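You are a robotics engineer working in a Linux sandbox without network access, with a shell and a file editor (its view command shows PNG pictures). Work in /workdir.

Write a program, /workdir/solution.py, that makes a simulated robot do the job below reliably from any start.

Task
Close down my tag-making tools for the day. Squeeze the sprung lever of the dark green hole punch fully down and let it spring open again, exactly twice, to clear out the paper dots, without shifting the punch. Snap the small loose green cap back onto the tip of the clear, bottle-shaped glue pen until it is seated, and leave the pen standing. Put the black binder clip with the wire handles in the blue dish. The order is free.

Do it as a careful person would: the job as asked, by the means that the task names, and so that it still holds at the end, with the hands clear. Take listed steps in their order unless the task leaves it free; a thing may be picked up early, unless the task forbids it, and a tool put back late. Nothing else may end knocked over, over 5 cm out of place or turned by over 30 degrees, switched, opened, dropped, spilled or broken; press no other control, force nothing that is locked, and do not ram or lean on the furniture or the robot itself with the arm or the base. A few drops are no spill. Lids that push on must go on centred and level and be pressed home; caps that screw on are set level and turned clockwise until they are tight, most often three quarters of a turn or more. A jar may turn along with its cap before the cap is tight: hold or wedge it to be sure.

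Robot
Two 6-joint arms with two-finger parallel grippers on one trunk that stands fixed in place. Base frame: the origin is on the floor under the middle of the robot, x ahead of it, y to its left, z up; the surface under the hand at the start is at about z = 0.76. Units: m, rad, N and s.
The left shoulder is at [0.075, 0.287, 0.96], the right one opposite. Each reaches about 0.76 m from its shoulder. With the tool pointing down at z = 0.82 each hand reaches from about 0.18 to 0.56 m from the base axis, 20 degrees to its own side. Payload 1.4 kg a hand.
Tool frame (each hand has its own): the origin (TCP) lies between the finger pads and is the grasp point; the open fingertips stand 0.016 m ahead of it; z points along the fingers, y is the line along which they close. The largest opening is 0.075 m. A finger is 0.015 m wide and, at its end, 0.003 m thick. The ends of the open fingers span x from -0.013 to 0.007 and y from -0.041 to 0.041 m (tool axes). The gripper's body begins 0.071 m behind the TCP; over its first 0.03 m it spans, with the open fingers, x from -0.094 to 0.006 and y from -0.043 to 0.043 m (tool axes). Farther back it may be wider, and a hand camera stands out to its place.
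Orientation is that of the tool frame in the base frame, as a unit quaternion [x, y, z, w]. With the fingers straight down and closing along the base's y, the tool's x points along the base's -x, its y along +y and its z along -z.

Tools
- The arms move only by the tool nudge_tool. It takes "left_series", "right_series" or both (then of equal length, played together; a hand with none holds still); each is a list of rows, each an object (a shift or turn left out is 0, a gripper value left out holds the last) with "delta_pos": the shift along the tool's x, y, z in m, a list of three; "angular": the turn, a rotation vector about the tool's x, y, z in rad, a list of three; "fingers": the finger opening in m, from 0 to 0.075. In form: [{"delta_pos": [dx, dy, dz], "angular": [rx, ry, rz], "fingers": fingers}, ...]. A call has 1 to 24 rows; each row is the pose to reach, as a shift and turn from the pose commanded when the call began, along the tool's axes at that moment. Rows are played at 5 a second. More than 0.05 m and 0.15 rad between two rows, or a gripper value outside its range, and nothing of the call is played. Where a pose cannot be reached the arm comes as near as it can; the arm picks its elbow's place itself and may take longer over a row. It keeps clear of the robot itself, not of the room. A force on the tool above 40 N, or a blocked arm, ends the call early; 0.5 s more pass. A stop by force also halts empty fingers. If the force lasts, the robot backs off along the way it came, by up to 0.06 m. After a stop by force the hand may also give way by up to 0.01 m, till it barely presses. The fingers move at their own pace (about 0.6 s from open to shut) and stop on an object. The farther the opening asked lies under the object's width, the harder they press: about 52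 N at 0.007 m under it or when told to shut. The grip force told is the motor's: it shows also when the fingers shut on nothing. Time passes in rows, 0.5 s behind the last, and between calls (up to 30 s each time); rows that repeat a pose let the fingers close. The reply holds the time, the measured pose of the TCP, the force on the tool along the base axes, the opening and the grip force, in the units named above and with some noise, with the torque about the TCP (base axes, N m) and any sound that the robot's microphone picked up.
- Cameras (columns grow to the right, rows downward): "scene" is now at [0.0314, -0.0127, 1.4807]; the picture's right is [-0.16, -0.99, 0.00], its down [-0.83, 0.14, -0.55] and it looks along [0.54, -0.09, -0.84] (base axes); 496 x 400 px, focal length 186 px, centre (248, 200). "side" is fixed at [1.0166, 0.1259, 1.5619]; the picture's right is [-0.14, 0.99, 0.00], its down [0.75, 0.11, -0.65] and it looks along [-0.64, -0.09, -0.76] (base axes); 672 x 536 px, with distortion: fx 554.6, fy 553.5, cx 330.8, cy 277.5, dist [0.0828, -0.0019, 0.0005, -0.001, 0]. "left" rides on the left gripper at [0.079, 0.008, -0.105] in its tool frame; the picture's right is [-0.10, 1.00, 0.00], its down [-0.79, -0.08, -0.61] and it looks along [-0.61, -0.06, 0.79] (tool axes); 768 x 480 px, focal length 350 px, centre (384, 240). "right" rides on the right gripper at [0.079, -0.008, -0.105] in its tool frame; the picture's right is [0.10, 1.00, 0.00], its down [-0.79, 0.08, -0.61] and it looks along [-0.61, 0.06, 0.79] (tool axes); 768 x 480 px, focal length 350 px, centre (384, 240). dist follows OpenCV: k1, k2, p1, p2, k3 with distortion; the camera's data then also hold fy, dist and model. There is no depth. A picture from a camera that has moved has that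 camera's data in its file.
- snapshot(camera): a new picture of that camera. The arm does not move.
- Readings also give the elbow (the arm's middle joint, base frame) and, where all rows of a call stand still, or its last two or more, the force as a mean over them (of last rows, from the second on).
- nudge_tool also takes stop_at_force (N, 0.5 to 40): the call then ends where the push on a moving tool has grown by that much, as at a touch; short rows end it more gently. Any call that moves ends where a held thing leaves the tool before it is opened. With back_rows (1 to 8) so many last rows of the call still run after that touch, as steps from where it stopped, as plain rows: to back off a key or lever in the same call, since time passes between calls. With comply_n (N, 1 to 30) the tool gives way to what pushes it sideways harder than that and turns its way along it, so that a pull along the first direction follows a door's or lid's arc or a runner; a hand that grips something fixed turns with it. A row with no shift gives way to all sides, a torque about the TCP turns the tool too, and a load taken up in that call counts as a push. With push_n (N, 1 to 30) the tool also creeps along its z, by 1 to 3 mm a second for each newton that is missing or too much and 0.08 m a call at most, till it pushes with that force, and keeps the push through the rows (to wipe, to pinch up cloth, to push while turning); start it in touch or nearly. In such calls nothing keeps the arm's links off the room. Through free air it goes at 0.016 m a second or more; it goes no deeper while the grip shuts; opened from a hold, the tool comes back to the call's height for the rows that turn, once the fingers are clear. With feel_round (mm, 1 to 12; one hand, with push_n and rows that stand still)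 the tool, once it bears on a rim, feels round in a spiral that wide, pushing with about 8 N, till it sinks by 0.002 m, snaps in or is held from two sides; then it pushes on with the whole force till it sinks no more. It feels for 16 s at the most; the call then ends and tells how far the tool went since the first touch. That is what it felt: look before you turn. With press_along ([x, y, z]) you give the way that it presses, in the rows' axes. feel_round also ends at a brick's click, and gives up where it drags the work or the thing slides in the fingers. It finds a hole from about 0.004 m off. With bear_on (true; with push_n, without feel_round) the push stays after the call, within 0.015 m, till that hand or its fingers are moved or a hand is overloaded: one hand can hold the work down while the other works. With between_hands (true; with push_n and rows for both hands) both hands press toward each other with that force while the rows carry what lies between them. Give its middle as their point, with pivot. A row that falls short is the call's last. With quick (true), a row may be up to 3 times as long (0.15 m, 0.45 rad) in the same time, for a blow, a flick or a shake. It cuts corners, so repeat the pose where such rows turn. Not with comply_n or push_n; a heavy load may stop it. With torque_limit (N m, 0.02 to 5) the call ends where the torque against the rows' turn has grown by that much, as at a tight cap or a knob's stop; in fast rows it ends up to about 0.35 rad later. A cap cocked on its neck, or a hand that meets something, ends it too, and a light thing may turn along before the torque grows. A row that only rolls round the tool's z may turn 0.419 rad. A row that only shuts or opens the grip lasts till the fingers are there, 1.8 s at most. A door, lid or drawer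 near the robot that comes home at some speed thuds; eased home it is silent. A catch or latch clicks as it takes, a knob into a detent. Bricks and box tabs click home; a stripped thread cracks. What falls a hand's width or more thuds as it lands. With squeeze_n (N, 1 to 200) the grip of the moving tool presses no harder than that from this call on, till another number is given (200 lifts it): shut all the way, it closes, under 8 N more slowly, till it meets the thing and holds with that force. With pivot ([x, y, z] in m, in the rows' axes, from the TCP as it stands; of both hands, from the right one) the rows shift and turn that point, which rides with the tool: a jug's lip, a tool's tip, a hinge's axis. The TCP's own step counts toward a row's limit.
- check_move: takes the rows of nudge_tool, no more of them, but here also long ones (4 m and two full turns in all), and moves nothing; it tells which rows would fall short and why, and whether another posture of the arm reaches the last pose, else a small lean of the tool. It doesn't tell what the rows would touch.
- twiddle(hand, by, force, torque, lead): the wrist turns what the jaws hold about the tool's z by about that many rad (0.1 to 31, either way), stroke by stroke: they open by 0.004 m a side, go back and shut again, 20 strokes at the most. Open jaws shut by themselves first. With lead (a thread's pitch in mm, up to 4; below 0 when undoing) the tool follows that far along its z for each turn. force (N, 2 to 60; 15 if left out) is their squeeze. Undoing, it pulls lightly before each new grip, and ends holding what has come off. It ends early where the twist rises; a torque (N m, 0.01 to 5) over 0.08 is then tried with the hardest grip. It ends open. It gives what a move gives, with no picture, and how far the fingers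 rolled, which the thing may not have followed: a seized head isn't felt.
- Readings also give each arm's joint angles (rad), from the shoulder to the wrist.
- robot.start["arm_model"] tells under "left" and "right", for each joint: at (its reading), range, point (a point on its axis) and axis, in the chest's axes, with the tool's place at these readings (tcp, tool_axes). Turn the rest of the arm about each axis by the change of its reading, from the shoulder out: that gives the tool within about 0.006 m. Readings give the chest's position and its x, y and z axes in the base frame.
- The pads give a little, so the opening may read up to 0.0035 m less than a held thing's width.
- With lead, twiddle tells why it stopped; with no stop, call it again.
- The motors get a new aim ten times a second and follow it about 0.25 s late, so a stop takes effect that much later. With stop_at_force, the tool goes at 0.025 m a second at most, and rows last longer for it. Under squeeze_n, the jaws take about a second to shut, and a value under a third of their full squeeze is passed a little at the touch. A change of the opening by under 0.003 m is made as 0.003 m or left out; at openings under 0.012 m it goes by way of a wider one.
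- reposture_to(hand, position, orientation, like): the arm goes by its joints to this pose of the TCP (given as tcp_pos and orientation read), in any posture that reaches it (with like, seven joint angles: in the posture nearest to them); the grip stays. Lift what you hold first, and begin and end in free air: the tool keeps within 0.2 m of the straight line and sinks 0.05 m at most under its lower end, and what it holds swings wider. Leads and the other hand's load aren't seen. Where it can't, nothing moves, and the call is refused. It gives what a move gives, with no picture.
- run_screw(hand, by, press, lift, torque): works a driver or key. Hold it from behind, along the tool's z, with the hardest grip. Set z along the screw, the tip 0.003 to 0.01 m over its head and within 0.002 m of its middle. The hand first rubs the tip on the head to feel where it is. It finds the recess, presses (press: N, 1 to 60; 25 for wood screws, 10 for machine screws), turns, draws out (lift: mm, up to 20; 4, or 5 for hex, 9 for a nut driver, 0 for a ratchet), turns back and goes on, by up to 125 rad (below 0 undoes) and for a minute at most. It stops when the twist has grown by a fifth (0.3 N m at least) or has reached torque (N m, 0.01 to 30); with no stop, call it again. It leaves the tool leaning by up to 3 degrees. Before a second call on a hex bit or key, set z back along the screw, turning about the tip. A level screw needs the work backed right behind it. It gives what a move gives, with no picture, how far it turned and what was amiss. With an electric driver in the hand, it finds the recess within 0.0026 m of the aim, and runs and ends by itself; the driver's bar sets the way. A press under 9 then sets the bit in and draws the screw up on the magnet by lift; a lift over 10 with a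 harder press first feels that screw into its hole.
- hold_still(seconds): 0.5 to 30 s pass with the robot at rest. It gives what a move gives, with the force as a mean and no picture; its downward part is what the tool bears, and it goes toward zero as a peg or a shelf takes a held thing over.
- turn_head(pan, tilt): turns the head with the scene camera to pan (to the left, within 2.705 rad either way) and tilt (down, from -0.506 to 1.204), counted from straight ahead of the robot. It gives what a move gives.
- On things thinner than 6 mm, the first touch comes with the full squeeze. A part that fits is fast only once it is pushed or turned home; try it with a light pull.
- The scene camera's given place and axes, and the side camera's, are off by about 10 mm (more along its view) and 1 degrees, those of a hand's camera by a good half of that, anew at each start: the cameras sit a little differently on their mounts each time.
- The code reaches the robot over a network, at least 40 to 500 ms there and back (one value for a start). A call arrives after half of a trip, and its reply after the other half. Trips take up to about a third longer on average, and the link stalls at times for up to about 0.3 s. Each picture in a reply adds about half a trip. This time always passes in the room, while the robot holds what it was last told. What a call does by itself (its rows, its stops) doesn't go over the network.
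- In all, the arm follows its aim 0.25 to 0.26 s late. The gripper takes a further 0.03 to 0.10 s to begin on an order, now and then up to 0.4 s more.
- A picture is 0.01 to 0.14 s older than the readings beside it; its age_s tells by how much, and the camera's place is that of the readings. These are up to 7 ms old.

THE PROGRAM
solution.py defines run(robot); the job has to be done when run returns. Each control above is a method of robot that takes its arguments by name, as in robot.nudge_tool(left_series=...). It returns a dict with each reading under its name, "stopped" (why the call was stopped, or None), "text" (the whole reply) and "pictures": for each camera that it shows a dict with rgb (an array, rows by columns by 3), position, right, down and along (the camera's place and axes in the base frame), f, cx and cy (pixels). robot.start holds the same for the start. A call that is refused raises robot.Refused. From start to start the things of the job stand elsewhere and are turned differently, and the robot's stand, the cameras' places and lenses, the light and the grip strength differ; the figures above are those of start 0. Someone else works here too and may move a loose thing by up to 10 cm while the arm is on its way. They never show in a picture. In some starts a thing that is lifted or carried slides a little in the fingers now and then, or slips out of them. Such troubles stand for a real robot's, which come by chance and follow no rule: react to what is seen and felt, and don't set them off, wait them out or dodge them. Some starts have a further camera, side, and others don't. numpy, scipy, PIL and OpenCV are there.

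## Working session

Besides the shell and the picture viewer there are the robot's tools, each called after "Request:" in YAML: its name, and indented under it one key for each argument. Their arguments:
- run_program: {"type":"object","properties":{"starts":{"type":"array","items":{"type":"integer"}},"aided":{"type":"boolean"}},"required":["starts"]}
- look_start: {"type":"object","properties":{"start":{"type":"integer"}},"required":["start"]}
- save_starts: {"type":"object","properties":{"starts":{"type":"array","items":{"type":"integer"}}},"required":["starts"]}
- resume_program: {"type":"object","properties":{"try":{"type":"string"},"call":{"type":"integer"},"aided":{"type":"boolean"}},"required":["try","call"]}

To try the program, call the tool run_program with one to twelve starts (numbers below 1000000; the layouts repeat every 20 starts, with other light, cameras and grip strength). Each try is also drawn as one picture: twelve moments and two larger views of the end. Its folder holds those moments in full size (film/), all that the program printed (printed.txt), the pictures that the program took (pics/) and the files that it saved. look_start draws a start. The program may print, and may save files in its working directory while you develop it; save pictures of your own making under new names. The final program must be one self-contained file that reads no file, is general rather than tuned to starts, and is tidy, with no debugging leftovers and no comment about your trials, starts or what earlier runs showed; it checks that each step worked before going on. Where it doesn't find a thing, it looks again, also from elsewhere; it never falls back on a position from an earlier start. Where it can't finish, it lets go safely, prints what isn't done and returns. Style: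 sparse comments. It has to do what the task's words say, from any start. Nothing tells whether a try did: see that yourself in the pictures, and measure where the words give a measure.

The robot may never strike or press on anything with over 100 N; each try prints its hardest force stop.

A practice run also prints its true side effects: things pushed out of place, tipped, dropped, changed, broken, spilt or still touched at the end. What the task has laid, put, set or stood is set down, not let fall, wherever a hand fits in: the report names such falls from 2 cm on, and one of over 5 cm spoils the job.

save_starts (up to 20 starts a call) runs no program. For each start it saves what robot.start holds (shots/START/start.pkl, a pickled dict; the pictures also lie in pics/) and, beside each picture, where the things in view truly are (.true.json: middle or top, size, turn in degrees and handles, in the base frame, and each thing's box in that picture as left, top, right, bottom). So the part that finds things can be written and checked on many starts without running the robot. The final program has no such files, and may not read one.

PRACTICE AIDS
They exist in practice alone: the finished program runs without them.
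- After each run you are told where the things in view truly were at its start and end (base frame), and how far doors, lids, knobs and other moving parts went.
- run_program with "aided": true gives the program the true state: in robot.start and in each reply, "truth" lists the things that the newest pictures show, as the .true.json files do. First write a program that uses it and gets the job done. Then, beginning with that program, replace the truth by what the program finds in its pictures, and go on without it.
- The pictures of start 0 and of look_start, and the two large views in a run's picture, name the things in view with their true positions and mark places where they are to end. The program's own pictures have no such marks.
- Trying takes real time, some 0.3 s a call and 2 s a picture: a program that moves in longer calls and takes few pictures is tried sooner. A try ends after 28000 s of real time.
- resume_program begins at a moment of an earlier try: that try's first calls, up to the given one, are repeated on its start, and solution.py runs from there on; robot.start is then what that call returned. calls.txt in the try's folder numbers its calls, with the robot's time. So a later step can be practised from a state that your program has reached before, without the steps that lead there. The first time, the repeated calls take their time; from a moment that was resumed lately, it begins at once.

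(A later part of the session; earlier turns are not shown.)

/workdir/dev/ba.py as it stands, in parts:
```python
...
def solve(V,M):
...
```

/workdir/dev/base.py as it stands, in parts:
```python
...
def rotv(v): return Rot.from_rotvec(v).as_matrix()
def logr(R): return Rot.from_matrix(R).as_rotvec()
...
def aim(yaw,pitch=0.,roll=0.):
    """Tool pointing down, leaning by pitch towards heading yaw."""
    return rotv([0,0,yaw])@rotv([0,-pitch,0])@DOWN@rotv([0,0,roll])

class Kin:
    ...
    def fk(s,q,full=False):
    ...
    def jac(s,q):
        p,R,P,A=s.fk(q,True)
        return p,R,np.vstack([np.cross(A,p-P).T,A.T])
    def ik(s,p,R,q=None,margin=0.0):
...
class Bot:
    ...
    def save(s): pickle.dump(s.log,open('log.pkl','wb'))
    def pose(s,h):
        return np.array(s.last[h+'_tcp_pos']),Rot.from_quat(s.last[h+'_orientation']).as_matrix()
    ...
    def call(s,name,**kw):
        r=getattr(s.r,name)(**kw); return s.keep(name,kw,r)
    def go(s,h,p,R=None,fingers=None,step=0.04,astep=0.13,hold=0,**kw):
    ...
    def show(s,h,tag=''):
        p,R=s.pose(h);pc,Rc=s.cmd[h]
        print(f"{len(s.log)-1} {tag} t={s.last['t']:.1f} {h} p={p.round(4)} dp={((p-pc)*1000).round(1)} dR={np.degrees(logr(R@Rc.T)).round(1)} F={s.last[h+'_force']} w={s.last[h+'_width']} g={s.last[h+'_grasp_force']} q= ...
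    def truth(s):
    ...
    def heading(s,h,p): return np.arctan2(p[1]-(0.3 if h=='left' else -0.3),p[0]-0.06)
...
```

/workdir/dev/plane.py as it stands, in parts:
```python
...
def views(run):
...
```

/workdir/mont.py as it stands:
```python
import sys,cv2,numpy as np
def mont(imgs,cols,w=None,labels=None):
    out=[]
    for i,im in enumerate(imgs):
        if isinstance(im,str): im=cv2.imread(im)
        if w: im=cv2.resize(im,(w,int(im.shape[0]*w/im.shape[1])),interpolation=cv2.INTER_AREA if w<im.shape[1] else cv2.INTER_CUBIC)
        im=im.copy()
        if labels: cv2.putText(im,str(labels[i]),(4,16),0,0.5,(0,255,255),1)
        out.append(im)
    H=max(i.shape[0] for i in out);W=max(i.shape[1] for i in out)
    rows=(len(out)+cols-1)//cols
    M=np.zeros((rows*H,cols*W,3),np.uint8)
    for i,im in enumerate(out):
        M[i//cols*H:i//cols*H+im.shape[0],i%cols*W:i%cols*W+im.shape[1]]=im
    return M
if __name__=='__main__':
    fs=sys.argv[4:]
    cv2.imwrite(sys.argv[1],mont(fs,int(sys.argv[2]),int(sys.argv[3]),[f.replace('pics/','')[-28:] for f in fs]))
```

```bash
cd /workdir; cat > dev/kfit.py <<'E'
import sys;sys.path.insert(0,'dev');sys.path.insert(0,'.')
from ba import *
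from scipy.optimize import least_squares
def camfk(k,v,dq,m):
    p0,R0=k.fk(v['q']);p,R=k.fk(v['q']+dq)
    Rt=R@R0.T@v['T'];pt=v['p']+p-p0
    return pt+Rt@(v['T'].T@(v['c']-v['p'])+m[:3]),Rt@v['T'].T@v['R']@rotv(m[3:])
for run in sys.argv[1:]:
    S,V,M=pickle.load(open(f'runs/{run}/ba.pkl','rb'))
    kin={h:Kin(S['arm_model'][h]) for h in('left','right')}
    V=[v for v in V if v['n']>3]
    def res(x,raw=False):
        o=[];g=x[24:];c0=np.array([0.45,0,0.76]);Rg=rotv([0,0,g[2]])
        for v in V:
            a=x[:12] if v['h']=='left' else x[12:24]
            c,R=camfk(kin[v['h']],v,a[:6],a[6:])
            c1=c0+Rg@(v['c1']-c0)*(1+g[3])+[g[0],g[1],0]
            o.append(np.r_[c1-c,logr(Rg@v['R1']@R.T)])
        o=np.array(o)
        if raw: return o
        return np.r_[(o/np.r_[[0.001]*3,[0.003]*3]).ravel(),x[:24]/np.tile(np.r_[[0.03]*6,[0.004]*3,[0.008]*3],2)]
    r=least_squares(res,np.zeros(28),x_scale=0.01);x=r.x;o=res(x,True)
    print(run,'gauge',x[24:])
    for h,a in(('left',x[:12]),('right',x[12:24])):
        k=np.array([v['h']==h for v in V])
        print(' ',h,'dq deg',np.degrees(a[:6]),'mount',a[6:9]*1000,np.degrees(a[9:]),'\n     res',o[k].std(0)[:3]*1000,np.degrees(o[k].std(0)[3:]))
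        if run==sys.argv[1] or run==sys.argv[-1]:
          D=[]
          for v,e in zip(V,o):
            if v['h']!=h: continue
            J=kin[h].jac(v['q'])[2].copy();J[:3]+=np.cross(J[3:].T,v['c']-v['p']).T
            D.append(np.r_[v['q'],np.degrees(np.linalg.solve(J,e))])
          D=np.array(D);print('     joint res sd',D[:,6:].std(0))
          if h=='left' and run==sys.argv[1]: print(D.round(2))
E
export OMP_NUM_THREADS=1 OPENBLAS_NUM_THREADS=1; python3 dev/kfit.py 003_start0 003_start20 003_start15
```

```text
003_start0 gauge [ 0.004 -0.008 -0.014 -0.006]
  left dq deg [ 1.136  0.128 -0.168 -2.595 -0.45  -0.443] mount [-2.885  4.563 -3.059] [0.665 0.249 0.057] 
     res [0.533 0.686 0.6  ] [0.125 0.121 0.212]
     joint res sd [0.153 0.197 0.306 0.22  0.092 0.113]
[[ 0.29  0.56  1.31  1.23  1.58  0.39 -0.14  0.02 -0.22  0.   -0.1  -0.11]
 [ 0.51  0.57  1.25  1.41  1.58  0.06 -0.22 -0.27  0.36 -0.44 -0.02  0.13]
 [ 0.94  0.59  0.99  1.38  1.55 -0.6  -0.09  0.15 -0.12  0.09  0.03  0.17]
 [ 0.91  0.08  1.81  0.96  1.48 -0.65  0.3   0.02 -0.02  0.03  0.12 -0.04]
 [ 0.59  0.3   1.47  1.42  1.56 -0.07  0.11 -0.31  0.24 -0.23 -0.05  0.09]
 [ 1.    0.48  1.16  1.03  1.71  0.3  -0.11  0.08  0.    0.12 -0.08 -0.05]
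 [ 0.95  0.63  1.    1.04  1.65  0.37  0.22  0.    0.25 -0.12 -0.01 -0.22]
 [ 0.26  0.67  0.92  1.14  1.48  0.07  0.01 -0.09 -0.02  0.03  0.13  0.06]
 [ 0.75  0.06  1.87  0.89  1.62  0.23 -0.09 -0.12  0.05  0.07 -0.07 -0.02]
 [ 0.38  0.64  0.91  1.43  1.56  0.02  0.17  0.23 -0.57  0.25  0.   -0.04]
 [ 1.    0.74  0.94  1.4   1.56 -0.2  -0.03  0.15 -0.03  0.01  0.04  0.12]
 [ 0.41  0.46  1.41  1.07  1.6   0.52 -0.02 -0.08 -0.04  0.1  -0.09 -0.11]
 [ 0.87  0.53  1.31  1.19  1.6  -0.17 -0.12  0.11 -0.06 -0.   -0.01 -0.09]
 [ 0.38 -0.04  1.82  1.06  1.53 -0.02  0.07 -0.31  0.02  0.03  0.05  0.01]
 [ 0.65  0.22  1.91  0.44  1.55  0.18 -0.27 -0.06 -0.09  0.23 -0.09 -0.22]
 [ 0.52  0.44  1.52  1.07  1.56 -0.02  0.18 -0.03 -0.04 -0.08 -0.01 -0.08]
 [ 0.96  0.34  1.5   0.9   1.53 -0.18  0.02  0.16 -0.15  0.2   0.16  0.09]
 [ 0.35  0.82  0.7   1.21  1.49  0.06  0.08  0.04 -0.16  0.17  0.19  0.05]
 [ 0.51 -0.09  1.94  1.07  1.62  0.11 -0.07 -0.09 -0.1  -0.01 -0.17 -0.11]
 [ 0.74  0.46  1.46  1.19  1.58  0.48 -0.23 -0.19  0.28 -0.19  0.07  0.01]
 [ 1.07  0.57  1.25  1.15  1.59 -0.38 -0.1   0.17  0.02 -0.01  0.03  0.15]
 [ 0.32  0.69  0.93  0.98  1.7   0.7   0.23  0.52 -1.11  0.74 -0.17 -0.18]
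 [ 0.87  0.61  1.26  1.26  1.58  0.29 -0.06 -0.04  0.22 -0.18  0.09  0.12]
 [ 0.87  0.81  0.61  1.42  1.59  0.54 -0.05  0.48 -0.67  0.43  0.05  0.12]
 [ 0.75  0.58  1.16  1.36  1.59  0.72  0.24  0.04  0.01 -0.05  0.09 -0.02]
 [ 0.82  0.45  1.4   1.17  1.6   0.67 -0.12 -0.03  0.15 -0.07 -0.02  0.11]]
  right dq deg [-1.362  0.009  0.278  0.562  0.439 -0.154] mount [-1.913  1.124  3.665] [ 0.166 -0.236 -0.238] 
     res [0.641 0.574 0.454] [0.125 0.118 0.118]
     joint res sd [0.122 0.203 0.273 0.209 0.102 0.091]
003_start20 gauge [ 0.002 -0.008 -0.003  0.012]
  left dq deg [ 1.143  0.013 -0.088 -2.547 -0.292  0.27 ] mount [ 3.365  0.401 -6.63 ] [ 0.089 -0.058 -0.073] 
     res [0.39  0.541 0.683] [0.139 0.136 0.185]
  right dq deg [-1.445  0.037  0.343  0.258  0.376  0.506] mount [ 0.34  -1.936 -5.627] [-0.162 -0.065  0.071] 
     res [0.642 0.725 0.463] [0.132 0.114 0.289]
003_start15 gauge [ 0.     0.007  0.043 -0.003]
  left dq deg [ 0.158  0.055  0.307 -1.449  1.333  3.996] mount [  4.604   2.241 -10.655] [ 0.272  0.005 -0.398] 
     res [1.06  1.59  1.573] [0.361 0.128 0.303]
     joint res sd [0.233 0.478 0.658 0.296 0.268 0.187]
  right dq deg [ 1.167  0.053  0.27  -2.615  3.84  -2.175] mount [-0.661  0.489  6.334] [-0.197 -0.112 -0.3  ] 
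     res [0.721 1.607 0.506] [0.19  0.109 0.357]
     joint res sd [0.261 0.255 0.38  0.229 0.175 0.166]
```

```bash
cd /workdir; cat >> dev/base.py <<'E'
    def goq(s,h,q,hold=1,**kw):
        p,R=s.kin[h].fk(q); return s.go(h,p,R,hold=hold,**kw)
    def qm(s,h):
        p,R=s.pose(h);k=s.kin[h];q=s.q(h)
        for _ in range(2):
            pp,RR,J=k.jac(q);q=q+np.linalg.solve(J,np.r_[p-pp,logr(R@RR.T)])
        return q
OUT=[]
def note(*a):
    with open('notes.txt','a') as f: print(*a,file=f)
np.set_printoptions(precision=4,suppress=True,linewidth=200)
E
sed -i 's/        print(f"{len(s.log)-1} {tag}/        note(f"{len(s.log)-1} {tag}/; s/ pics={list(s.last.get(.pictures.,{}))}//; s/print(.STOP./note("STOP"/' dev/base.py
cat > dev/exp3.py <<'E'
def run(robot):
    b=Bot(robot)
    park={'left':[0.25,0.48,0.99],'right':[0.25,-0.48,0.99]}
    try:
        b.go('right',park['right'],aim(0,0.1))
        h='left';k=b.kin[h]
        p=np.array([0.53,0.09,0.90]);R=aim(b.heading(h,p),0.5)
        b.go(h,p,R,hold=2,fingers=0.0);b.show(h)
        q0=k.ik(p,R,b.q(h))[0]
        for a in [0.03,0.035,0.04,0.042,0.044,0.04,0.03,0.02,0.01,0.005,0,-0.002,-0.004,-0.03,-0.02,-0.01,0.0,0.01,0.02,0.0]:
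            q=q0+a*np.array([1,1,1,1,1,1]);b.goq(h,q);note(a,((b.q(h)-q0)*1000).round(1),((b.qm(h)-q)*1000).round(1),b.last[h+'_force'])
        b.call('hold_still',seconds=5);note(((b.q(h)-q0)*1000).round(1))
        b.go(h,[0.53,0.09,0.80],R,hold=1);b.show(h)
        for z in np.arange(0.785,0.70,-0.005):
            b.go(h,[0.53,0.09,z],R,hold=2);b.show(h,f'{z:.3f}')
            qc=k.ik(*b.cmd[h],b.q(h))[0];note('     dq',((qc-b.qm(h))*1000).round(1),b.last[h+'_torque'])
            if b.last['stopped']: note(b.last['text']);break
        b.go(h,[0.53,0.09,0.82],R,hold=1);b.show(h)
        r=b.go(h,[0.53,0.09,0.75],R,stop_at_force=8);b.show(h);note(r['text'])
        r=b.go(h,b.cmd[h][0]+[0,0,0.03]);b.show(h)
    finally:
        b.save()
E
cat dev/base.py dev/exp3.py > solution.py
```

```text
(no output)
```

Request:
run_program:
  starts: [0]

```text
start 0: the program ran to its end; ended at 66 s after 45 calls; force stops 0; side effects: none; picture: runs/004_start0/film.png
truly, at the start (base frame, m): punch lever middle [0.333, -0.191, 0.81], turned to -0.0 degrees (shut 0.0, open 22.0); glue pen middle [0.382, -0.062, 0.817], turned -58.0 degrees; binder clip middle [0.433, 0.09, 0.768], turned 45.0 degrees; blue sorting dish middle [0.722, 0.173, 0.776], turned -109.0 degrees; one-hole punch middle [0.322, -0.18, 0.78], turned -135.0 degrees; cap of the glue pen middle [0.481, -0.014, 0.769], turned -135.0 degrees; stapler arm middle [0.461, -0.359, 0.774], turned to -0.0 degrees (shut 0.0, open 7.0); staple magazine middle [0.444, -0.373, 0.774], turned to -0.0 degrees (shut 0.0, open 4.0); rose-gold stapler middle [0.437, -0.382, 0.774], turned -32.0 degrees; cream hang card with a checked header middle [0.582, -0.235, 0.762], turned -130.0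 degrees; brown kraft card middle [0.475, -0.388, 0.76], turned -101.0 degrees; plain white card middle [0.608, -0.244, 0.76], turned -142.0 degrees; aged tan card middle [0.547, -0.356, 0.761], turned -180.0 degrees; strip of tape backing middle [0.555, -0.381, 0.762], its own corners [[0.557, -0.366, 0.763], [0.546, -0.392, 0.762], [0.552, -0.396, 0.762], [0.564, -0.368, 0.763]], 100% lying open; blue side tab of the game carton middle [0.662, -0.139, 0.772], turned to -0.0 degrees (shut -5.0, open 150.0); windmill postage stamp middle [0.658, -0.266, 0.762], turned -131.0 degrees
truly, at the end (base frame, m): punch lever middle [0.333, -0.191, 0.81], turned to -0.0 degrees (shut 0.0, open 22.0); glue pen middle [0.382, -0.062, 0.817], turned -58.0 degrees; binder clip middle [0.433, 0.09, 0.768], turned 45.0 degrees; blue sorting dish middle [0.722, 0.173, 0.776], turned -109.0 degrees; cap of the glue pen middle [0.481, -0.014, 0.769], turned -135.0 degrees; barcode flap of the game carton middle [0.701, -0.061, 0.772], turned to -0.0 degrees (shut -5.0, open 150.0); blue side tab of the game carton middle [0.662, -0.139, 0.772], turned to -0.0 degrees (shut -5.0, open 150.0); long white offcut middle [0.785, -0.027, 0.76], turned -134.0 degrees; art brush middle [0.35, -0.612, 0.765], turned -45.0 degrees; rose-gold stapler middle [0.437, -0.382, 0.774], turned -32.0 degrees; staple magazine middle [0.444, -0.373, 0.774], turned to -0.0 degrees (shut 0.0, open 4.0); pale yellow card middle [0.456, -0.495, 0.76], turned -141.0 degrees; stapler arm middle [0.461, -0.359, 0.774], turned to -0.0 degrees (shut 0.0, open 7.0); cream hang card with a checked header middle [0.582, -0.235, 0.762], turned -130.0 degrees; brown kraft card middle [0.475, -0.388, 0.76], turned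 -101.0 degrees; blank manila tag middle [0.856, 0.064, 0.76], turned -129.0 degrees
truly, parts that move: punch lever turns from 0 (shut) to 22 (open) degrees: -0 at the start, -0 to -0 on the way, -0 at the end; stapler arm turns from 0 (shut) to 7 (open) degrees: -0 at the start, -0 to -0 on the way, -0 at the end; staple magazine turns from 0 (shut) to 4 (open) degrees: -0 at the start, -0 to -0 on the way, -0 at the end; blue side tab of the game carton turns from -5 (shut) to 150 (open) degrees: -0 at the start, -0 to -0 on the way, -0 at the end; narrow dust flap of the white box turns from 155 (shut) to 0 (open) degrees: -0 at the start, -0 to -0 on the way, -0 at the end; barcode flap of the game carton turns from -5 (shut) to 150 (open) degrees: -0 at the start, -0 to -0 on the way, -0 at the end
```

```bash
cd /workdir; grep -v "^right_\|^chest\|^head\|^left_[wgjeo]" runs/004_start0/notes.txt | sed 's/ w=.*//' 
```

```text
2  t=5.2 left p=[0.5266 0.0918 0.9023] dp=[-3.4  1.8  2.3] dR=[0.3 0.1 0.6] F=[-4.8, 1.7, -1.0]
0.03 [22.6 20.6 23.4 32.5 26.  28. ] [-7.4 -8.5 -7.2  2.6 -5.  -2.6] [-3.5, 2.3, 0.0]
0.035 [28.6 26.6 28.4 35.5 26.  31. ] [-5.7 -8.6 -8.5  2.  -6.6 -3.1] [-0.8, 0.7, 1.3]
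0.04 [35.6 29.6 33.4 40.5 33.  31. ] [ -4.7 -10.2  -5.8  -0.1  -5.5  -8.6] [0.9, 0.2, 0.9]
0.042 [36.6 29.6 42.4 39.5 36.  40. ] [ -4.2 -12.2  -0.6  -2.8  -4.9  -2.1] [0.8, -0.4, 0.3]
0.044 [38.6 29.6 42.4 42.5 36.  40. ] [ -4.8 -14.   -1.7  -1.9  -7.7  -4.5] [1.3, 0.1, 2.0]
0.04 [38.6 31.6 42.4 37.5 35.  40. ] [-1.9 -7.6  1.2 -1.6 -5.5 -1.2] [4.0, -2.1, 2.1]
0.03 [33.6 33.6 37.4 33.5 33.  38. ] [2.6 3.3 6.4 5.8 2.6 7.4] [-5.3, 2.5, -2.2]
0.02 [21.6 33.6 24.4 26.5 21.  23. ] [ 1.  13.4  3.8  7.1 -0.6  1.1] [-6.3, 2.2, -2.7]
0.01 [14.6 24.6 19.4 16.5 14.  19. ] [ 4.  12.8 11.   6.7  4.4  8.1] [0.4, -1.4, -0.9]
0.005 [ 8.6 19.6 17.4  7.5  9.   9. ] [ 3.6 14.9 13.9  3.2  2.9  4.2] [0.3, -0.8, -1.1]
0 [ 1.6 12.6  9.4  0.5  3.   7. ] [ 2.6 11.2  9.3  0.9  3.4  7.4] [1.5, -2.0, -1.4]
-0.002 [ 0.6 12.6  5.4  0.5 -0.   2. ] [ 2.4 13.8  7.7  3.3  1.8  3.6] [3.7, -1.7, -1.7]
-0.004 [ 0.6 12.6 -1.6  2.5 -0.   2. ] [ 4.  15.2  2.9  6.5  4.8  4.6] [-1.8, -0.4, -2.3]
-0.03 [-26.4  -7.4 -31.6 -16.5 -23.  -24. ] [ 3.3 22.6 -1.5 14.4  6.9  4.7] [0.7, -1.0, -1.8]
-0.02 [-22.4 -10.4 -22.6 -20.5 -19.  -21. ] [-1.2  8.3 -1.6 -0.8  1.7 -1.1] [2.9, -0.2, 0.1]
-0.01 [-12.4 -10.4  -8.6 -13.5 -12.  -12. ] [-2.5 -0.2 -0.1 -2.4 -1.5 -3.3] [-3.9, 2.7, -0.1]
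0.0 [ -3.4 -10.4  -3.6  -6.5  -4.   -2. ] [ -1.7 -10.   -6.5  -2.8  -2.   -2.1] [-1.1, 1.1, 1.0]
0.01 [ 7.6 -1.4  7.4  5.5  5.   7. ] [ -2.6 -11.1  -3.2  -4.5  -3.4  -3.4] [1.5, -0.4, 2.4]
0.02 [15.6  6.6 21.4 16.5 16.  17. ] [ -4.1 -13.1   1.6  -4.9  -5.7  -3. ] [0.6, 0.1, 0.9]
0.0 [ 3.6  6.6 12.4  5.5 -0.   5. ] [ 4.6  7.1 13.5  4.4  0.6  6.1] [-5.4, 1.6, -2.4]
[ 3.6  6.6  9.4  4.5 -0.   3. ]
24  t=35.3 left p=[0.5301 0.0882 0.8067] dp=[ 0.1 -1.8  6.7] dR=[-0.3 -0.4  0.1] F=[-1.5, 0.1, 1.3]
25 0.785 t=36.6 left p=[0.5307 0.088  0.7916] dp=[ 0.7 -2.   6.6] dR=[-0.3 -0.4  0.1] F=[-2.1, 0.0, 2.3]
     dq [-2.9 12.9  2.4 -6.7 -0.9 -4.5] [0.02, 0.05, 0.06]
26 0.780 t=38.0 left p=[0.5315 0.0875 0.7875] dp=[ 1.5 -2.5  7.5] dR=[-0.4 -0.6  0. ] F=[0.3, -0.8, 1.3]
     dq [-2.7 14.6  1.5 -2.8  0.4 -4.3] [0.01, -0.01, 0.03]
27 0.775 t=39.4 left p=[0.5313 0.0875 0.7827] dp=[ 1.3 -2.5  7.7] dR=[-0.3 -0.6  0.1] F=[0.2, -1.0, 2.1]
     dq [-3.5 14.4  3.7 -7.1 -1.5 -4.5] [0.02, 0.04, 0.05]
28 0.770 t=40.7 left p=[0.5319 0.0875 0.7777] dp=[ 1.9 -2.5  7.7] dR=[-0.3 -0.6  0.1] F=[0.0, 0.3, 1.5]
     dq [-2.9 12.8  6.7 -8.5 -1.2 -4.1] [0.03, 0.07, 0.02]
29 0.765 t=42.1 left p=[0.5317 0.0875 0.7731] dp=[ 1.7 -2.5  8.1] dR=[-0.4 -0.6  0. ] F=[0.3, -0.7, 2.1]
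     dq [-2.6 16.   1.6 -4.3  0.4 -4.1] [0.01, 0.05, 0.03]
30 0.760 t=43.4 left p=[0.5321 0.0876 0.772 ] dp=[ 2.1 -2.4 12. ] dR=[-0.4 -0.6  0. ] F=[-1.3, 0.1, 4.6]
     dq [ -2.   22.9   6.2 -15.8   0.7  -3.7] [0.06, -0.01, 0.04]
31 0.755 t=44.7 left p=[0.5321 0.0875 0.7718] dp=[ 2.1 -2.5 16.8] dR=[-0.4 -0.6  0. ] F=[-2.1, 0.3, 6.1]
     dq [ -2.2  33.7   7.8 -28.2   0.7  -3.9] [0.08, 0.07, 0.04]
32 0.750 t=46.1 left p=[0.5321 0.0875 0.7716] dp=[ 2.1 -2.5 21.6] dR=[-0.4 -0.6  0. ] F=[-2.9, 1.3, 8.6]
     dq [ -2.2  44.2   9.6 -40.6   0.7  -3.9] [0.04, 0.01, 0.08]
33 0.745 t=47.5 left p=[0.5317 0.0875 0.7713] dp=[ 1.7 -2.5 26.3] dR=[-0.4 -0.6  0. ] F=[-5.0, 2.2, 11.2]
     dq [ -2.6  56.1   8.6 -51.3   0.5  -4.2] [0.03, 0.04, 0.04]
34 0.740 t=48.8 left p=[0.5318 0.0875 0.7711] dp=[ 1.8 -2.5 31.1] dR=[-0.4 -0.6  0. ] F=[-6.9, 3.1, 13.1]
     dq [ -2.5  66.7  10.2 -63.6   0.5  -4.1] [0.06, 0.06, 0.05]
35 0.735 t=50.2 left p=[0.5317 0.0874 0.7709] dp=[ 1.7 -2.6 35.9] dR=[-0.4 -0.6  0. ] F=[-8.7, 3.4, 15.4]
     dq [ -2.8  78.   10.5 -75.3   0.4  -4.3] [0.03, 0.0, 0.02]
36 0.730 t=51.5 left p=[0.5318 0.0874 0.7709] dp=[ 1.8 -2.6 40.9] dR=[-0.4 -0.6  0. ] F=[-10.8, 4.6, 17.3]
     dq [ -2.7  89.5  11.5 -87.8   0.4  -4.3] [0.0, -0.06, 0.08]
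37 0.725 t=52.9 left p=[0.5319 0.0876 0.7707] dp=[ 1.9 -2.4 45.7] dR=[-0.4 -0.6  0. ] F=[-11.5, 5.2, 18.5]
     dq [ -2.2 101.   11.5 -99.2   0.7  -3.8] [-0.03, -0.08, 0.01]
38 0.720 t=54.2 left p=[0.5319 0.0876 0.7705] dp=[ 1.9 -2.4 50.5] dR=[-0.4 -0.6  0. ] F=[-14.7, 4.9, 22.5]
     dq [  -2.2  112.7   11.  -110.5    0.7   -3.8] [-0.02, -0.09, 0.06]
39 0.715 t=55.5 left p=[0.532  0.0874 0.7702] dp=[ 2.  -2.6 55.2] dR=[-0.4 -0.6  0. ] F=[-17.0, 5.8, 23.7]
     dq [  -2.5  123.8   11.2 -121.8    0.5   -4.1] [-0.06, -0.18, 0.05]
40 0.710 t=56.8 left p=[0.532  0.0873 0.77  ] dp=[ 2.  -2.7 60. ] dR=[-0.4 -0.5  0. ] F=[-19.0, 7.1, 26.5]
     dq [  -2.5  134.5   13.3 -136.5    0.9   -4.2] [-0.05, -0.19, 0.1]
41 0.705 t=58.2 left p=[0.532  0.0872 0.7699] dp=[ 2.  -2.8 64.9] dR=[-0.4 -0.4  0.1] F=[-20.5, 8.3, 29.5]
     dq [  -2.6  145.3   15.8 -152.2    1.2   -4.8] [-0.06, -0.18, 0.04]
42 0.700 t=59.5 left p=[0.5316 0.0874 0.7689] dp=[ 1.6 -2.6 68.9] dR=[-0.4 -0.3  0.1] F=[-20.9, 9.6, 31.0]
     dq [  -2.4  156.4   13.3 -162.7    1.7   -4.7] [-0.08, -0.2, 0.01]
43  t=61.1 left p=[0.5228 0.0921 0.8098] dp=[ -7.2   2.1 -10.2] dR=[0.5 1.5 0.1] F=[-0.9, -0.5, -1.4]
STOP stopped in row 2 (left hand): the force on the tool changed by as much as was asked; the commanded pose now lies on the row's line, as far along as the tool got
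44  t=64.7 left p=[0.5309 0.087  0.7725] dp=[0. 0. 0.] dR=[0. 0. 0.] F=[-0.2, -0.9, 0.5]
t: 64.7
left_tcp_pos: [0.5309, 0.087, 0.7725]
left_force: [-0.2, -0.9, 0.5]
left_torque: [0.09, 0.0, 0.01]
left joints allow a turn about the tool's z of: [2.094, -2.094]
stopped in row 2 (left hand): the force on the tool changed by as much as was asked; the commanded pose now lies on the row's line, as far along as the tool got
45  t=65.7 left p=[0.5254 0.0897 0.7894] dp=[ -5.5   2.7 -13.1] dR=[0.5 1.2 0.1] F=[0.1, 0.9, -3.6]
```

```bash
cd /workdir; cat > dev/stiff2.py <<'E'
import sys;sys.path.insert(0,'dev')
from base import *
L=pickle.load(open('runs/004_start0/log.pkl','rb'));h='left'
k=Kin(L[0][2]['arm_model'][h])
for n,kw,r,cmd in L[29:43:2]:
    q=np.array(r[h+'_joint angles'])[[0,1,3,4,5,6]];J=k.jac(q)[2]
    dq=k.ik(*cmd[h],q)[0]-q
    print((dq*1000).round(0),-J.T@np.r_[r[h+'_force'],r[h+'_torque']], -J[:3].T@r[h+'_force'])
print(J)
print(k.fk(q,True)[2])
E
python3 dev/stiff2.py
```

```text
[-2. 15.  3. -5. -2. -5.] [-0.2371  1.1001  0.7756  0.2471  0.0806 -0.0545] [-0.2671  1.1498  0.8253  0.2968  0.0855 -0.0229]
[ -2.  35.   6. -28.  -2.  -5.] [-0.2629  2.553   0.9791 -0.0827  0.0381 -0.0384] [-0.3029  2.6497  1.0757  0.0139  0.0963 -0.0255]
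[ -2.  55.   9. -52.  -2.  -5.] [ 0.0199  4.489   1.3027 -0.4203 -0.0249 -0.0302] [-0.0201  4.5378  1.3515 -0.3716  0.0043 -0.0008]
[ -4.  78.  11. -75.  -2.  -5.] [-0.2269  5.8921  1.2001 -0.9345  0.0426 -0.0233] [-0.2469  5.9044  1.2124 -0.9222  0.0763 -0.0194]
[ -2. 101.  12. -99.  -0.  -5.] [ 0.0256  6.9013  1.0222 -1.3544 -0.0123 -0.0041] [ 0.0156  6.816   0.9369 -1.4397 -0.0027  0.002 ]
[  -2.  123.   11. -122.   -0.   -5.] [-0.8171  8.5689  0.7434 -2.0656  0.2409 -0.1069] [-0.8671  8.3801  0.5546 -2.2544  0.2819 -0.0726]
[  -2.  146.   15. -152.   -0.   -5.] [-0.39   10.6771  0.9627 -2.5975  0.1059 -0.0607] [-0.43   10.4884  0.7739 -2.7862  0.142  -0.0351]
[[-0.2122 -0.1732 -0.3283 -0.211   0.0682 -0.0179]
 [-0.4723  0.0777  0.1474  0.0947  0.1517 -0.0402]
 [-0.     -0.4978 -0.2958 -0.0788 -0.0001  0.0001]
 [ 0.      0.4095  0.4095  0.4095  0.7964 -0.445 ]
 [ 0.      0.9123  0.9123  0.9123 -0.3575  0.1997]
 [-1.      0.     -0.      0.      0.4878  0.873 ]]
[[0.06   0.3    0.9191]
 [0.0782 0.2918 0.96  ]
 [0.2624 0.2091 1.13  ]
 [0.4604 0.1202 1.0014]
 [0.5248 0.0913 0.9561]
 [0.5091 0.0984 0.906 ]]
```

```bash
cd /workdir; cat > dev/ctl.py <<'E'
KP=np.array([80,80,80,20,10,10.])
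LAG=np.array([4,12,6,4,4,4.])*1e-3
class Arm:
    def __init__(s,b,h,dq):
        s.b=b;s.h=h;s.k=b.kin[h];s.dq=np.radians(dq)
    def true(s): return s.k.fk(s.b.qm(s.h)+s.dq)
    def qc(s): return s.k.ik(*s.b.cmd[s.h],s.b.q(s.h))[0]
    def go(s,p,R,**kw):
        q,e=s.k.ik(np.array(p,float),R,s.b.q(s.h));assert e<1e-3,(p,e)
        q=q-s.dq;q=q+LAG*np.clip((q-s.b.qm(s.h))/0.01,-1,1)
        return s.b.goq(s.h,q,**kw)
    def fine(s,p,R,tol=0.0006,n=8):
        for i in range(n):
            q=s.b.qm(s.h);pp,RR,J=s.k.jac(q+s.dq)
            e=np.r_[p-pp,logr(R@RR.T)]
            if np.linalg.norm(e[:3])<tol and np.linalg.norm(e[3:])<0.02: break
            W=np.r_[[1/0.0003]*3,[1/0.02]*3];A=J*W[:,None]
            d=np.linalg.solve(A.T@A+np.diag(1/np.array([0.01,0.01,0.002,0.01,0.01,0.01])**2),A.T@(e*W))
            qc=s.qc();off=qc-q
            mv=np.abs(d)*np.linalg.norm(J[:3],axis=0)>0.00025
            want=np.where(off*np.sign(d)>LAG*0.5,off,np.sign(d)*LAG*0.7)
            qc=np.where(mv,q+d+want,q+off*0.7)
            s.b.goq(s.h,qc)
        note('  fine',i,(e[:3]*1000).round(1),np.degrees(e[3:]).round(1))
    def show(s,tag=''):
        p,R=s.true();l=s.b.last;h=s.h
        note(len(s.b.log)-1,tag,p.round(4),'F',l[h+'_force'],'w',l[h+'_width'],'g',l[h+'_grasp_force'],[x for x in l['text'].split('\n') if not x.startswith(('t:','left','right','chest','head'))])
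    def look(s,c,az,el,dist):
        """camera looking at c, heading az, el below the horizontal, target 15 deg above the picture's middle"""
        pitch=np.pi/2-el-0.4;R=aim(az,pitch)
        d=np.array([np.cos(az)*np.cos(el),np.sin(az)*np.cos(el),-np.sin(el)])
        s.go(np.array(c)-d*dist-R@[0.079,0,-0.105],R)
    def press(s,p,R,F,**kw):
        q=s.k.ik(p,R,s.b.q(s.h))[0];J=s.k.jac(q)[2]
        s.b.goq(s.h,q-s.dq+J[:3].T@F/KP,**kw)
    def tau(s):
        q=s.b.qm(s.h);J=s.k.jac(q)[2];l=s.b.last
        return s.qc()-q,-J.T@np.r_[l[s.h+'_force'],l[s.h+'_torque']]
E
cat > dev/exp4.py <<'E'
def run(robot):
    b=Bot(robot)
    L=Arm(b,'left',[1.136,0.128,-0.168,-2.595,-0.45,-0.443]);Rr=Arm(b,'right',[-1.362,0.009,0.278,0.562,0.439,-0.154])
    snap=lambda *c:[b.call('snapshot',camera=x) for x in c]
    try:
        cap=np.array([0.481,-0.014,0.76]);pen=np.array([0.382,-0.062,0.76])
        Rr.go([0.25,-0.3,0.98],aim(0,0.3))
        A,O=L,Rr
        h=A.h;R=aim(b.heading(h,cap),0.45)
        A.go(cap+[0,0,0.15],R,fingers=0.035);A.go(cap+[0,0,0.05],R);A.fine(cap+[0,0,0.05],R);snap(h)
        O.go([0.42,-0.2,0.93],aim(1.2,0.6));O.look(cap+[0,0,0.02],1.25,0.42,0.25);snap(O.h)
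        g=cap+[0,0,0.0205]-R@[0,0,0.0]-np.r_[(R@[0,0,0.009])[:2],0]
        A.go(g+[0,0,0.006],R);A.fine(g,R);A.show('at');snap(h,O.h)
        b.go(h,*b.cmd[h],fingers=0.0,hold=2);A.show('grip');snap(h,O.h)
        p,R1=A.true();rel=R1.T@(cap-p);note('rel',rel)
        A.go(g+[0,0,0.03],R);A.show('up');snap(h,O.h)
        O.go([0.36,-0.24,0.93],aim(1.0,0.6))
        A.go(g+[0,0,0.13],R)
        R=aim(b.heading(h,pen),0.45)
        t=pen+[0,0,0.12]-R@rel
        A.go(t+[0,0,0.01],R);A.fine(t,R);A.show('over');
        O.look(pen+[0,0,0.11],0.85,0.3,0.24);snap(h,O.h)
    finally:
        b.save()
E
cat dev/base.py dev/ctl.py dev/exp4.py > solution.py
```

```text
(no output)
```

Request:
run_program:
  starts: [0]
  aided: true

```text
start 0: the program ran to its end; ended at 47 s after 41 calls; force stops 0; side effects: none; picture: runs/005_start0/film.png
truly, at the start (base frame, m): punch lever middle [0.333, -0.191, 0.81], turned to -0.0 degrees (shut 0.0, open 22.0); glue pen middle [0.382, -0.062, 0.817], turned -58.0 degrees; binder clip middle [0.433, 0.09, 0.768], turned 45.0 degrees; blue sorting dish middle [0.722, 0.173, 0.776], turned -109.0 degrees; one-hole punch middle [0.322, -0.18, 0.78], turned -135.0 degrees; cap of the glue pen middle [0.481, -0.014, 0.769], turned -135.0 degrees; stapler arm middle [0.461, -0.359, 0.774], turned to -0.0 degrees (shut 0.0, open 7.0); staple magazine middle [0.444, -0.373, 0.774], turned to -0.0 degrees (shut 0.0, open 4.0); rose-gold stapler middle [0.437, -0.382, 0.774], turned -32.0 degrees; cream hang card with a checked header middle [0.582, -0.235, 0.762], turned -130.0 degrees; brown kraft card middle [0.475, -0.388, 0.76], turned -101.0 degrees; plain white card middle [0.608, -0.244, 0.76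], turned -142.0 degrees; aged tan card middle [0.547, -0.356, 0.761], turned -180.0 degrees; strip of tape backing middle [0.555, -0.381, 0.762], its own corners [[0.557, -0.366, 0.763], [0.546, -0.392, 0.762], [0.552, -0.396, 0.762], [0.564, -0.368, 0.763]], 100% lying open; blue side tab of the game carton middle [0.662, -0.139, 0.772], turned to -0.0 degrees (shut -5.0, open 150.0); windmill postage stamp middle [0.658, -0.266, 0.762], turned -131.0 degrees
truly, at the end (base frame, m): punch lever middle [0.333, -0.191, 0.81], turned to -0.0 degrees (shut 0.0, open 22.0); glue pen middle [0.382, -0.062, 0.817], turned -58.0 degrees; binder clip middle [0.433, 0.09, 0.768], turned 45.0 degrees; blue sorting dish middle [0.722, 0.173, 0.776], turned -109.0 degrees; one-hole punch middle [0.322, -0.18, 0.78], turned -135.0 degrees; cap of the glue pen middle [0.489, -0.01, 0.769], turned -131.0 degrees; cream hang card with a checked header middle [0.582, -0.235, 0.762], turned -130.0 degrees; stapler arm middle [0.461, -0.359, 0.774], turned to -0.0 degrees (shut 0.0, open 7.0); staple magazine middle [0.444, -0.373, 0.774], turned to -0.0 degrees (shut 0.0, open 4.0); rose-gold stapler middle [0.437, -0.382, 0.774], turned -32.0 degrees; blue side tab of the game carton middle [0.662, -0.139, 0.772], turned to -0.0 degrees (shut -5.0, open 150.0); plain white card middle [0.608, -0.244, 0.76], turned -142.0 degrees; barcode flap of the game carton middle [0.701, -0.061, 0.772], turned to -0.0 degrees (shut -5.0, open 150.0); brown kraft card middle [0.475, -0.388, 0.76], turned -101.0 degrees; aged tan card middle [0.547, -0.356, 0.761], turned -180.0 degrees; windmill postage stamp middle [0.658, -0.266, 0.762], turned -131.0 degrees
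truly, parts that move: punch lever turns from 0 (shut) to 22 (open) degrees: -0 at the start, -0 to -0 on the way, -0 at the end; stapler arm turns from 0 (shut) to 7 (open) degrees: -0 at the start, -0 to -0 on the way, -0 at the end; staple magazine turns from 0 (shut) to 4 (open) degrees: -0 at the start, -0 to -0 on the way, -0 at the end; blue side tab of the game carton turns from -5 (shut) to 150 (open) degrees: -0 at the start, -0 to -0 on the way, -0 at the end; narrow dust flap of the white box turns from 155 (shut) to 0 (open) degrees: -0 at the start, -0 to -0 on the way, -0 at the end; barcode flap of the game carton turns from -5 (shut) to 150 (open) degrees: -0 at the start, -0 to -0 on the way, -0 at the end
```

```bash
cd /workdir; R=runs/005_start0; cat $R/notes.txt; ls $R/pics/*.png | grep -v 000_; python3 - <<'E'
import glob,cv2
from mont import mont
fs=[f for f in sorted(glob.glob('runs/005_start0/pics/*.png')) if '000_' not in f]
cv2.imwrite('v/a.png',mont([cv2.imread(f)[40:330,220:550] for f in fs],4,400,[f[-13:] for f in fs]))
E
```

```text
  fine 7 [-0.5  0.5  0.4] [ 0.3  0.3 -0.1]
  fine 4 [-0.4 -0.1  0.2] [ 0.1 -0.  -0.1]
20 at [ 0.4783 -0.0115  0.7803] F [0.9, -1.0, -1.1] w 0.035 g 0.1 []
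23 grip [ 0.4782 -0.0115  0.7804] F [3.9, -2.3, -1.4] w 0.0 g 40.0 []
rel [ 0.0055 -0.0003  0.02  ]
26 up [ 0.4759 -0.0108  0.8067] F [-2.1, 0.4, -2.0] w 0.0 g 39.8 []
  fine 7 [ 0.4 -0.1 -0.1] [-0.1 -0.2  0. ]
38 over [ 0.3793 -0.0589  0.9005] F [-0.8, -0.9, 0.2] w 0.0 g 40.1 []
runs/005_start0/pics/014_left.png
runs/005_start0/pics/018_right.png
runs/005_start0/pics/025_left.png
runs/005_start0/pics/026_right.png
runs/005_start0/pics/028_left.png
runs/005_start0/pics/029_right.png
runs/005_start0/pics/032_left.png
runs/005_start0/pics/033_right.png
runs/005_start0/pics/047_left.png
runs/005_start0/pics/049_right.png
```

View /workdir/v/a.png

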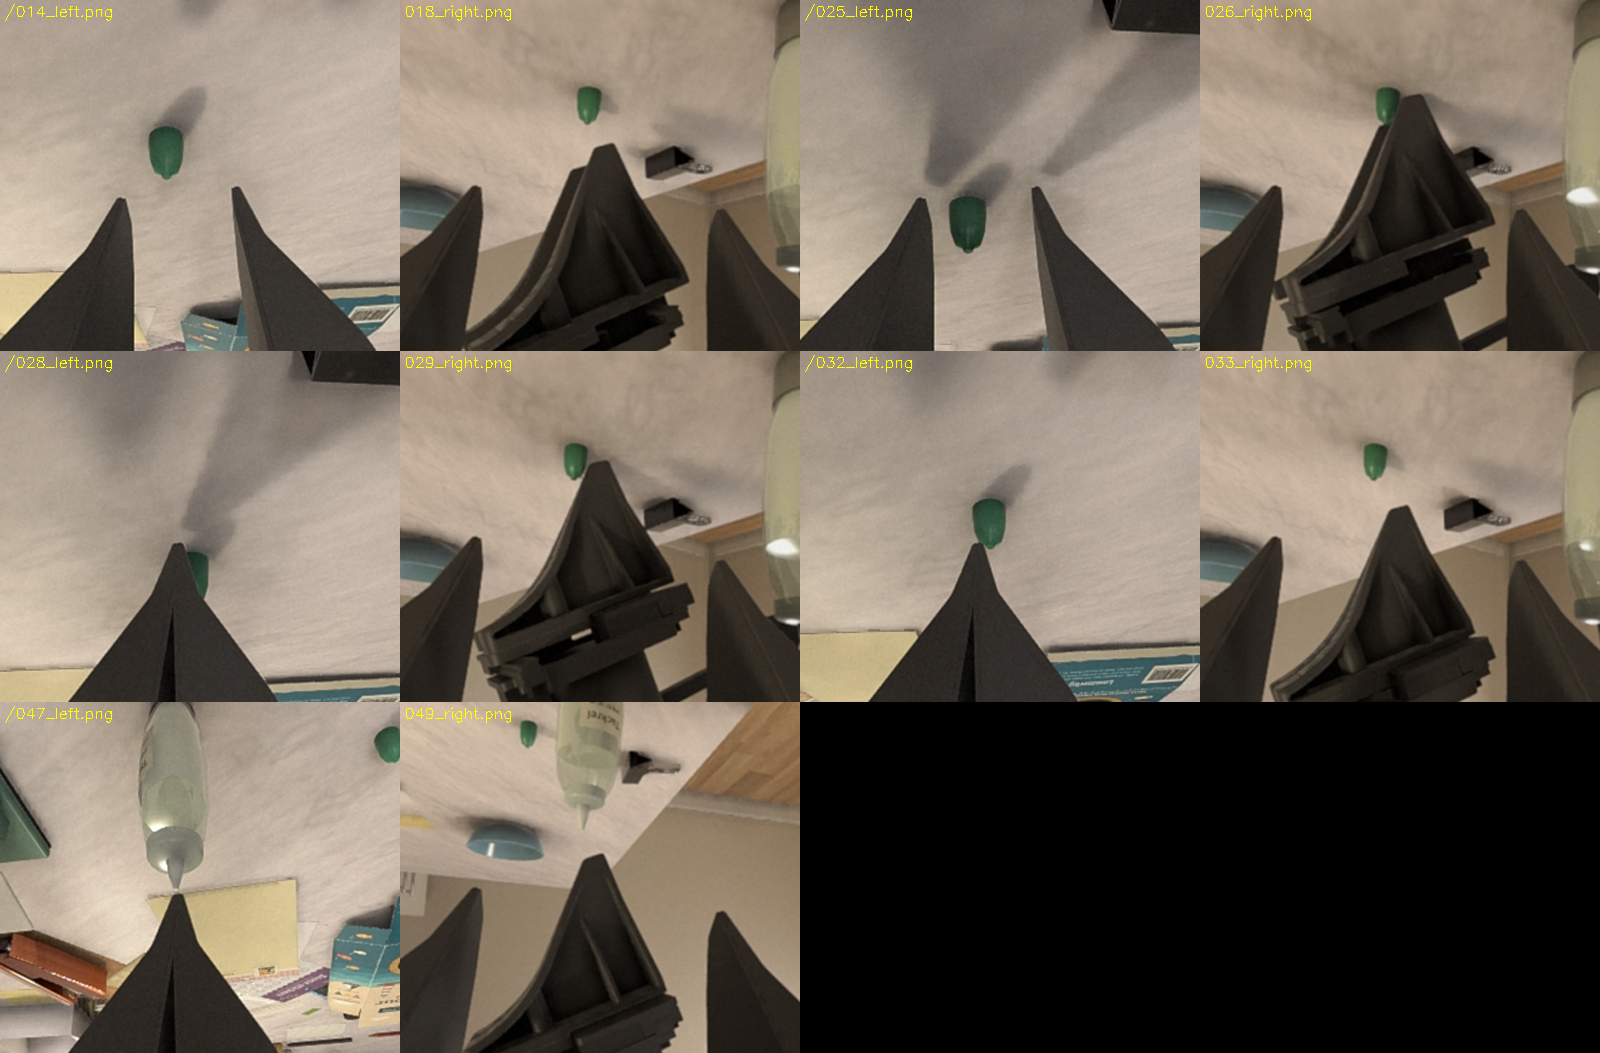

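Request:
save_starts:
  starts: [20,21,22,23,24,25,26,27,28,29,30,31,32,33,34,35,36,37,38,39]

```text
shots/20: start.pkl, pics/000_scene.true.json, pics/000_right.true.json, pics/000_left.true.json, pics/000_side.true.json
shots/21: start.pkl, pics/000_scene.true.json, pics/000_right.true.json, pics/000_left.true.json, pics/000_side.true.json
shots/22: start.pkl, pics/000_scene.true.json, pics/000_right.true.json, pics/000_left.true.json, pics/000_side.true.json
shots/23: start.pkl, pics/000_scene.true.json, pics/000_right.true.json, pics/000_left.true.json, pics/000_side.true.json
shots/24: start.pkl, pics/000_scene.true.json, pics/000_right.true.json, pics/000_left.true.json, pics/000_side.true.json
shots/25: start.pkl, pics/000_scene.true.json, pics/000_right.true.json, pics/000_left.true.json, pics/000_side.true.json
shots/26: start.pkl, pics/000_scene.true.json, pics/000_right.true.json, pics/000_left.true.json, pics/000_side.true.json
shots/27: start.pkl, pics/000_scene.true.json, pics/000_right.true.json, pics/000_left.true.json, pics/000_side.true.json
shots/28: start.pkl, pics/000_scene.true.json, pics/000_right.true.json, pics/000_left.true.json, pics/000_side.true.json
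shots/29: start.pkl, pics/000_scene.true.json, pics/000_right.true.json, pics/000_left.true.json, pics/000_side.true.json
shots/30: start.pkl, pics/000_scene.true.json, pics/000_right.true.json, pics/000_left.true.json, pics/000_side.true.json
shots/31: start.pkl, pics/000_scene.true.json, pics/000_right.true.json, pics/000_left.true.json, pics/000_side.true.json
shots/32: start.pkl, pics/000_scene.true.json, pics/000_right.true.json, pics/000_left.true.json, pics/000_side.true.json
shots/33: start.pkl, pics/000_scene.true.json, pics/000_right.true.json, pics/000_left.true.json, pics/000_side.true.json
shots/34: start.pkl, pics/000_scene.true.json, pics/000_right.true.json, pics/000_left.true.json, pics/000_side.true.json
shots/35: start.pkl, pics/000_scene.true.json, pics/000_right.true.json, pics/000_left.true.json, pics/000_side.true.json
shots/36: start.pkl, pics/000_scene.true.json, pics/000_right.true.json, pics/000_left.true.json, pics/000_side.true.json
shots/37: start.pkl, pics/000_scene.true.json, pics/000_right.true.json, pics/000_left.true.json, pics/000_side.true.json
shots/38: start.pkl, pics/000_scene.true.json, pics/000_right.true.json, pics/000_left.true.json, pics/000_side.true.json
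shots/39: start.pkl, pics/000_scene.true.json, pics/000_right.true.json, pics/000_left.true.json, pics/000_side.true.json
```

```bash
cd /workdir; cat > dev/tips.py <<'E'
import sys;sys.path.insert(0,'dev');sys.path.insert(0,'.')
from plane import *
out=[]
for run in('003_start0','003_start20','003_start15'):
    L,V=views(run)
    for h in('left','right'):
        g=np.median([cv2.cvtColor(v['rgb'],cv2.COLOR_RGB2GRAY) for v in V if v['h']==h][:7],0).astype(np.uint8)
        out.append(cv2.cvtColor(g[150:290,230:530],cv2.COLOR_GRAY2BGR))
cv2.imwrite('v/a.png',mont(out,2,750))
import glob
for s in range(40):
    d=pickle.load(open(f'shots/{s}/start.pkl','rb'))
    print(s,'side' in d['pictures'],end='; ')
for h in('left','right'):
    P=d['pictures'][h];T=Rot.from_quat(d[h+'_orientation']).as_matrix();print(T.T@(P['position']-d[h+'_tcp_pos']),T.T@np.c_[P['right'],P['down'],P['along']],P['f'])
E
python3 dev/tips.py
```

```text
0 True; 1 True; 2 True; 3 True; 4 True; 5 True; 6 True; 7 True; 8 True; 9 True; 10 True; 11 True; 12 True; 13 True; 14 True; 15 True; 16 True; 17 True; 18 True; 19 True; 20 True; 21 True; 22 True; 23 True; 24 True; 25 True; 26 True; 27 True; 28 True; 29 True; 30 True; 31 True; 32 True; 33 True; 34 True; 35 True; 36 True; 37 True; 38 True; 39 True; [ 0.079  0.008 -0.104] [[-0.099 -0.788 -0.608]
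 [ 0.995 -0.079 -0.06 ]
 [-0.001 -0.611  0.792]] 349.5
[ 0.079 -0.008 -0.105] [[ 0.095 -0.788 -0.608]
 [ 0.995  0.073  0.061]
 [-0.004 -0.611  0.792]] 349.5
```

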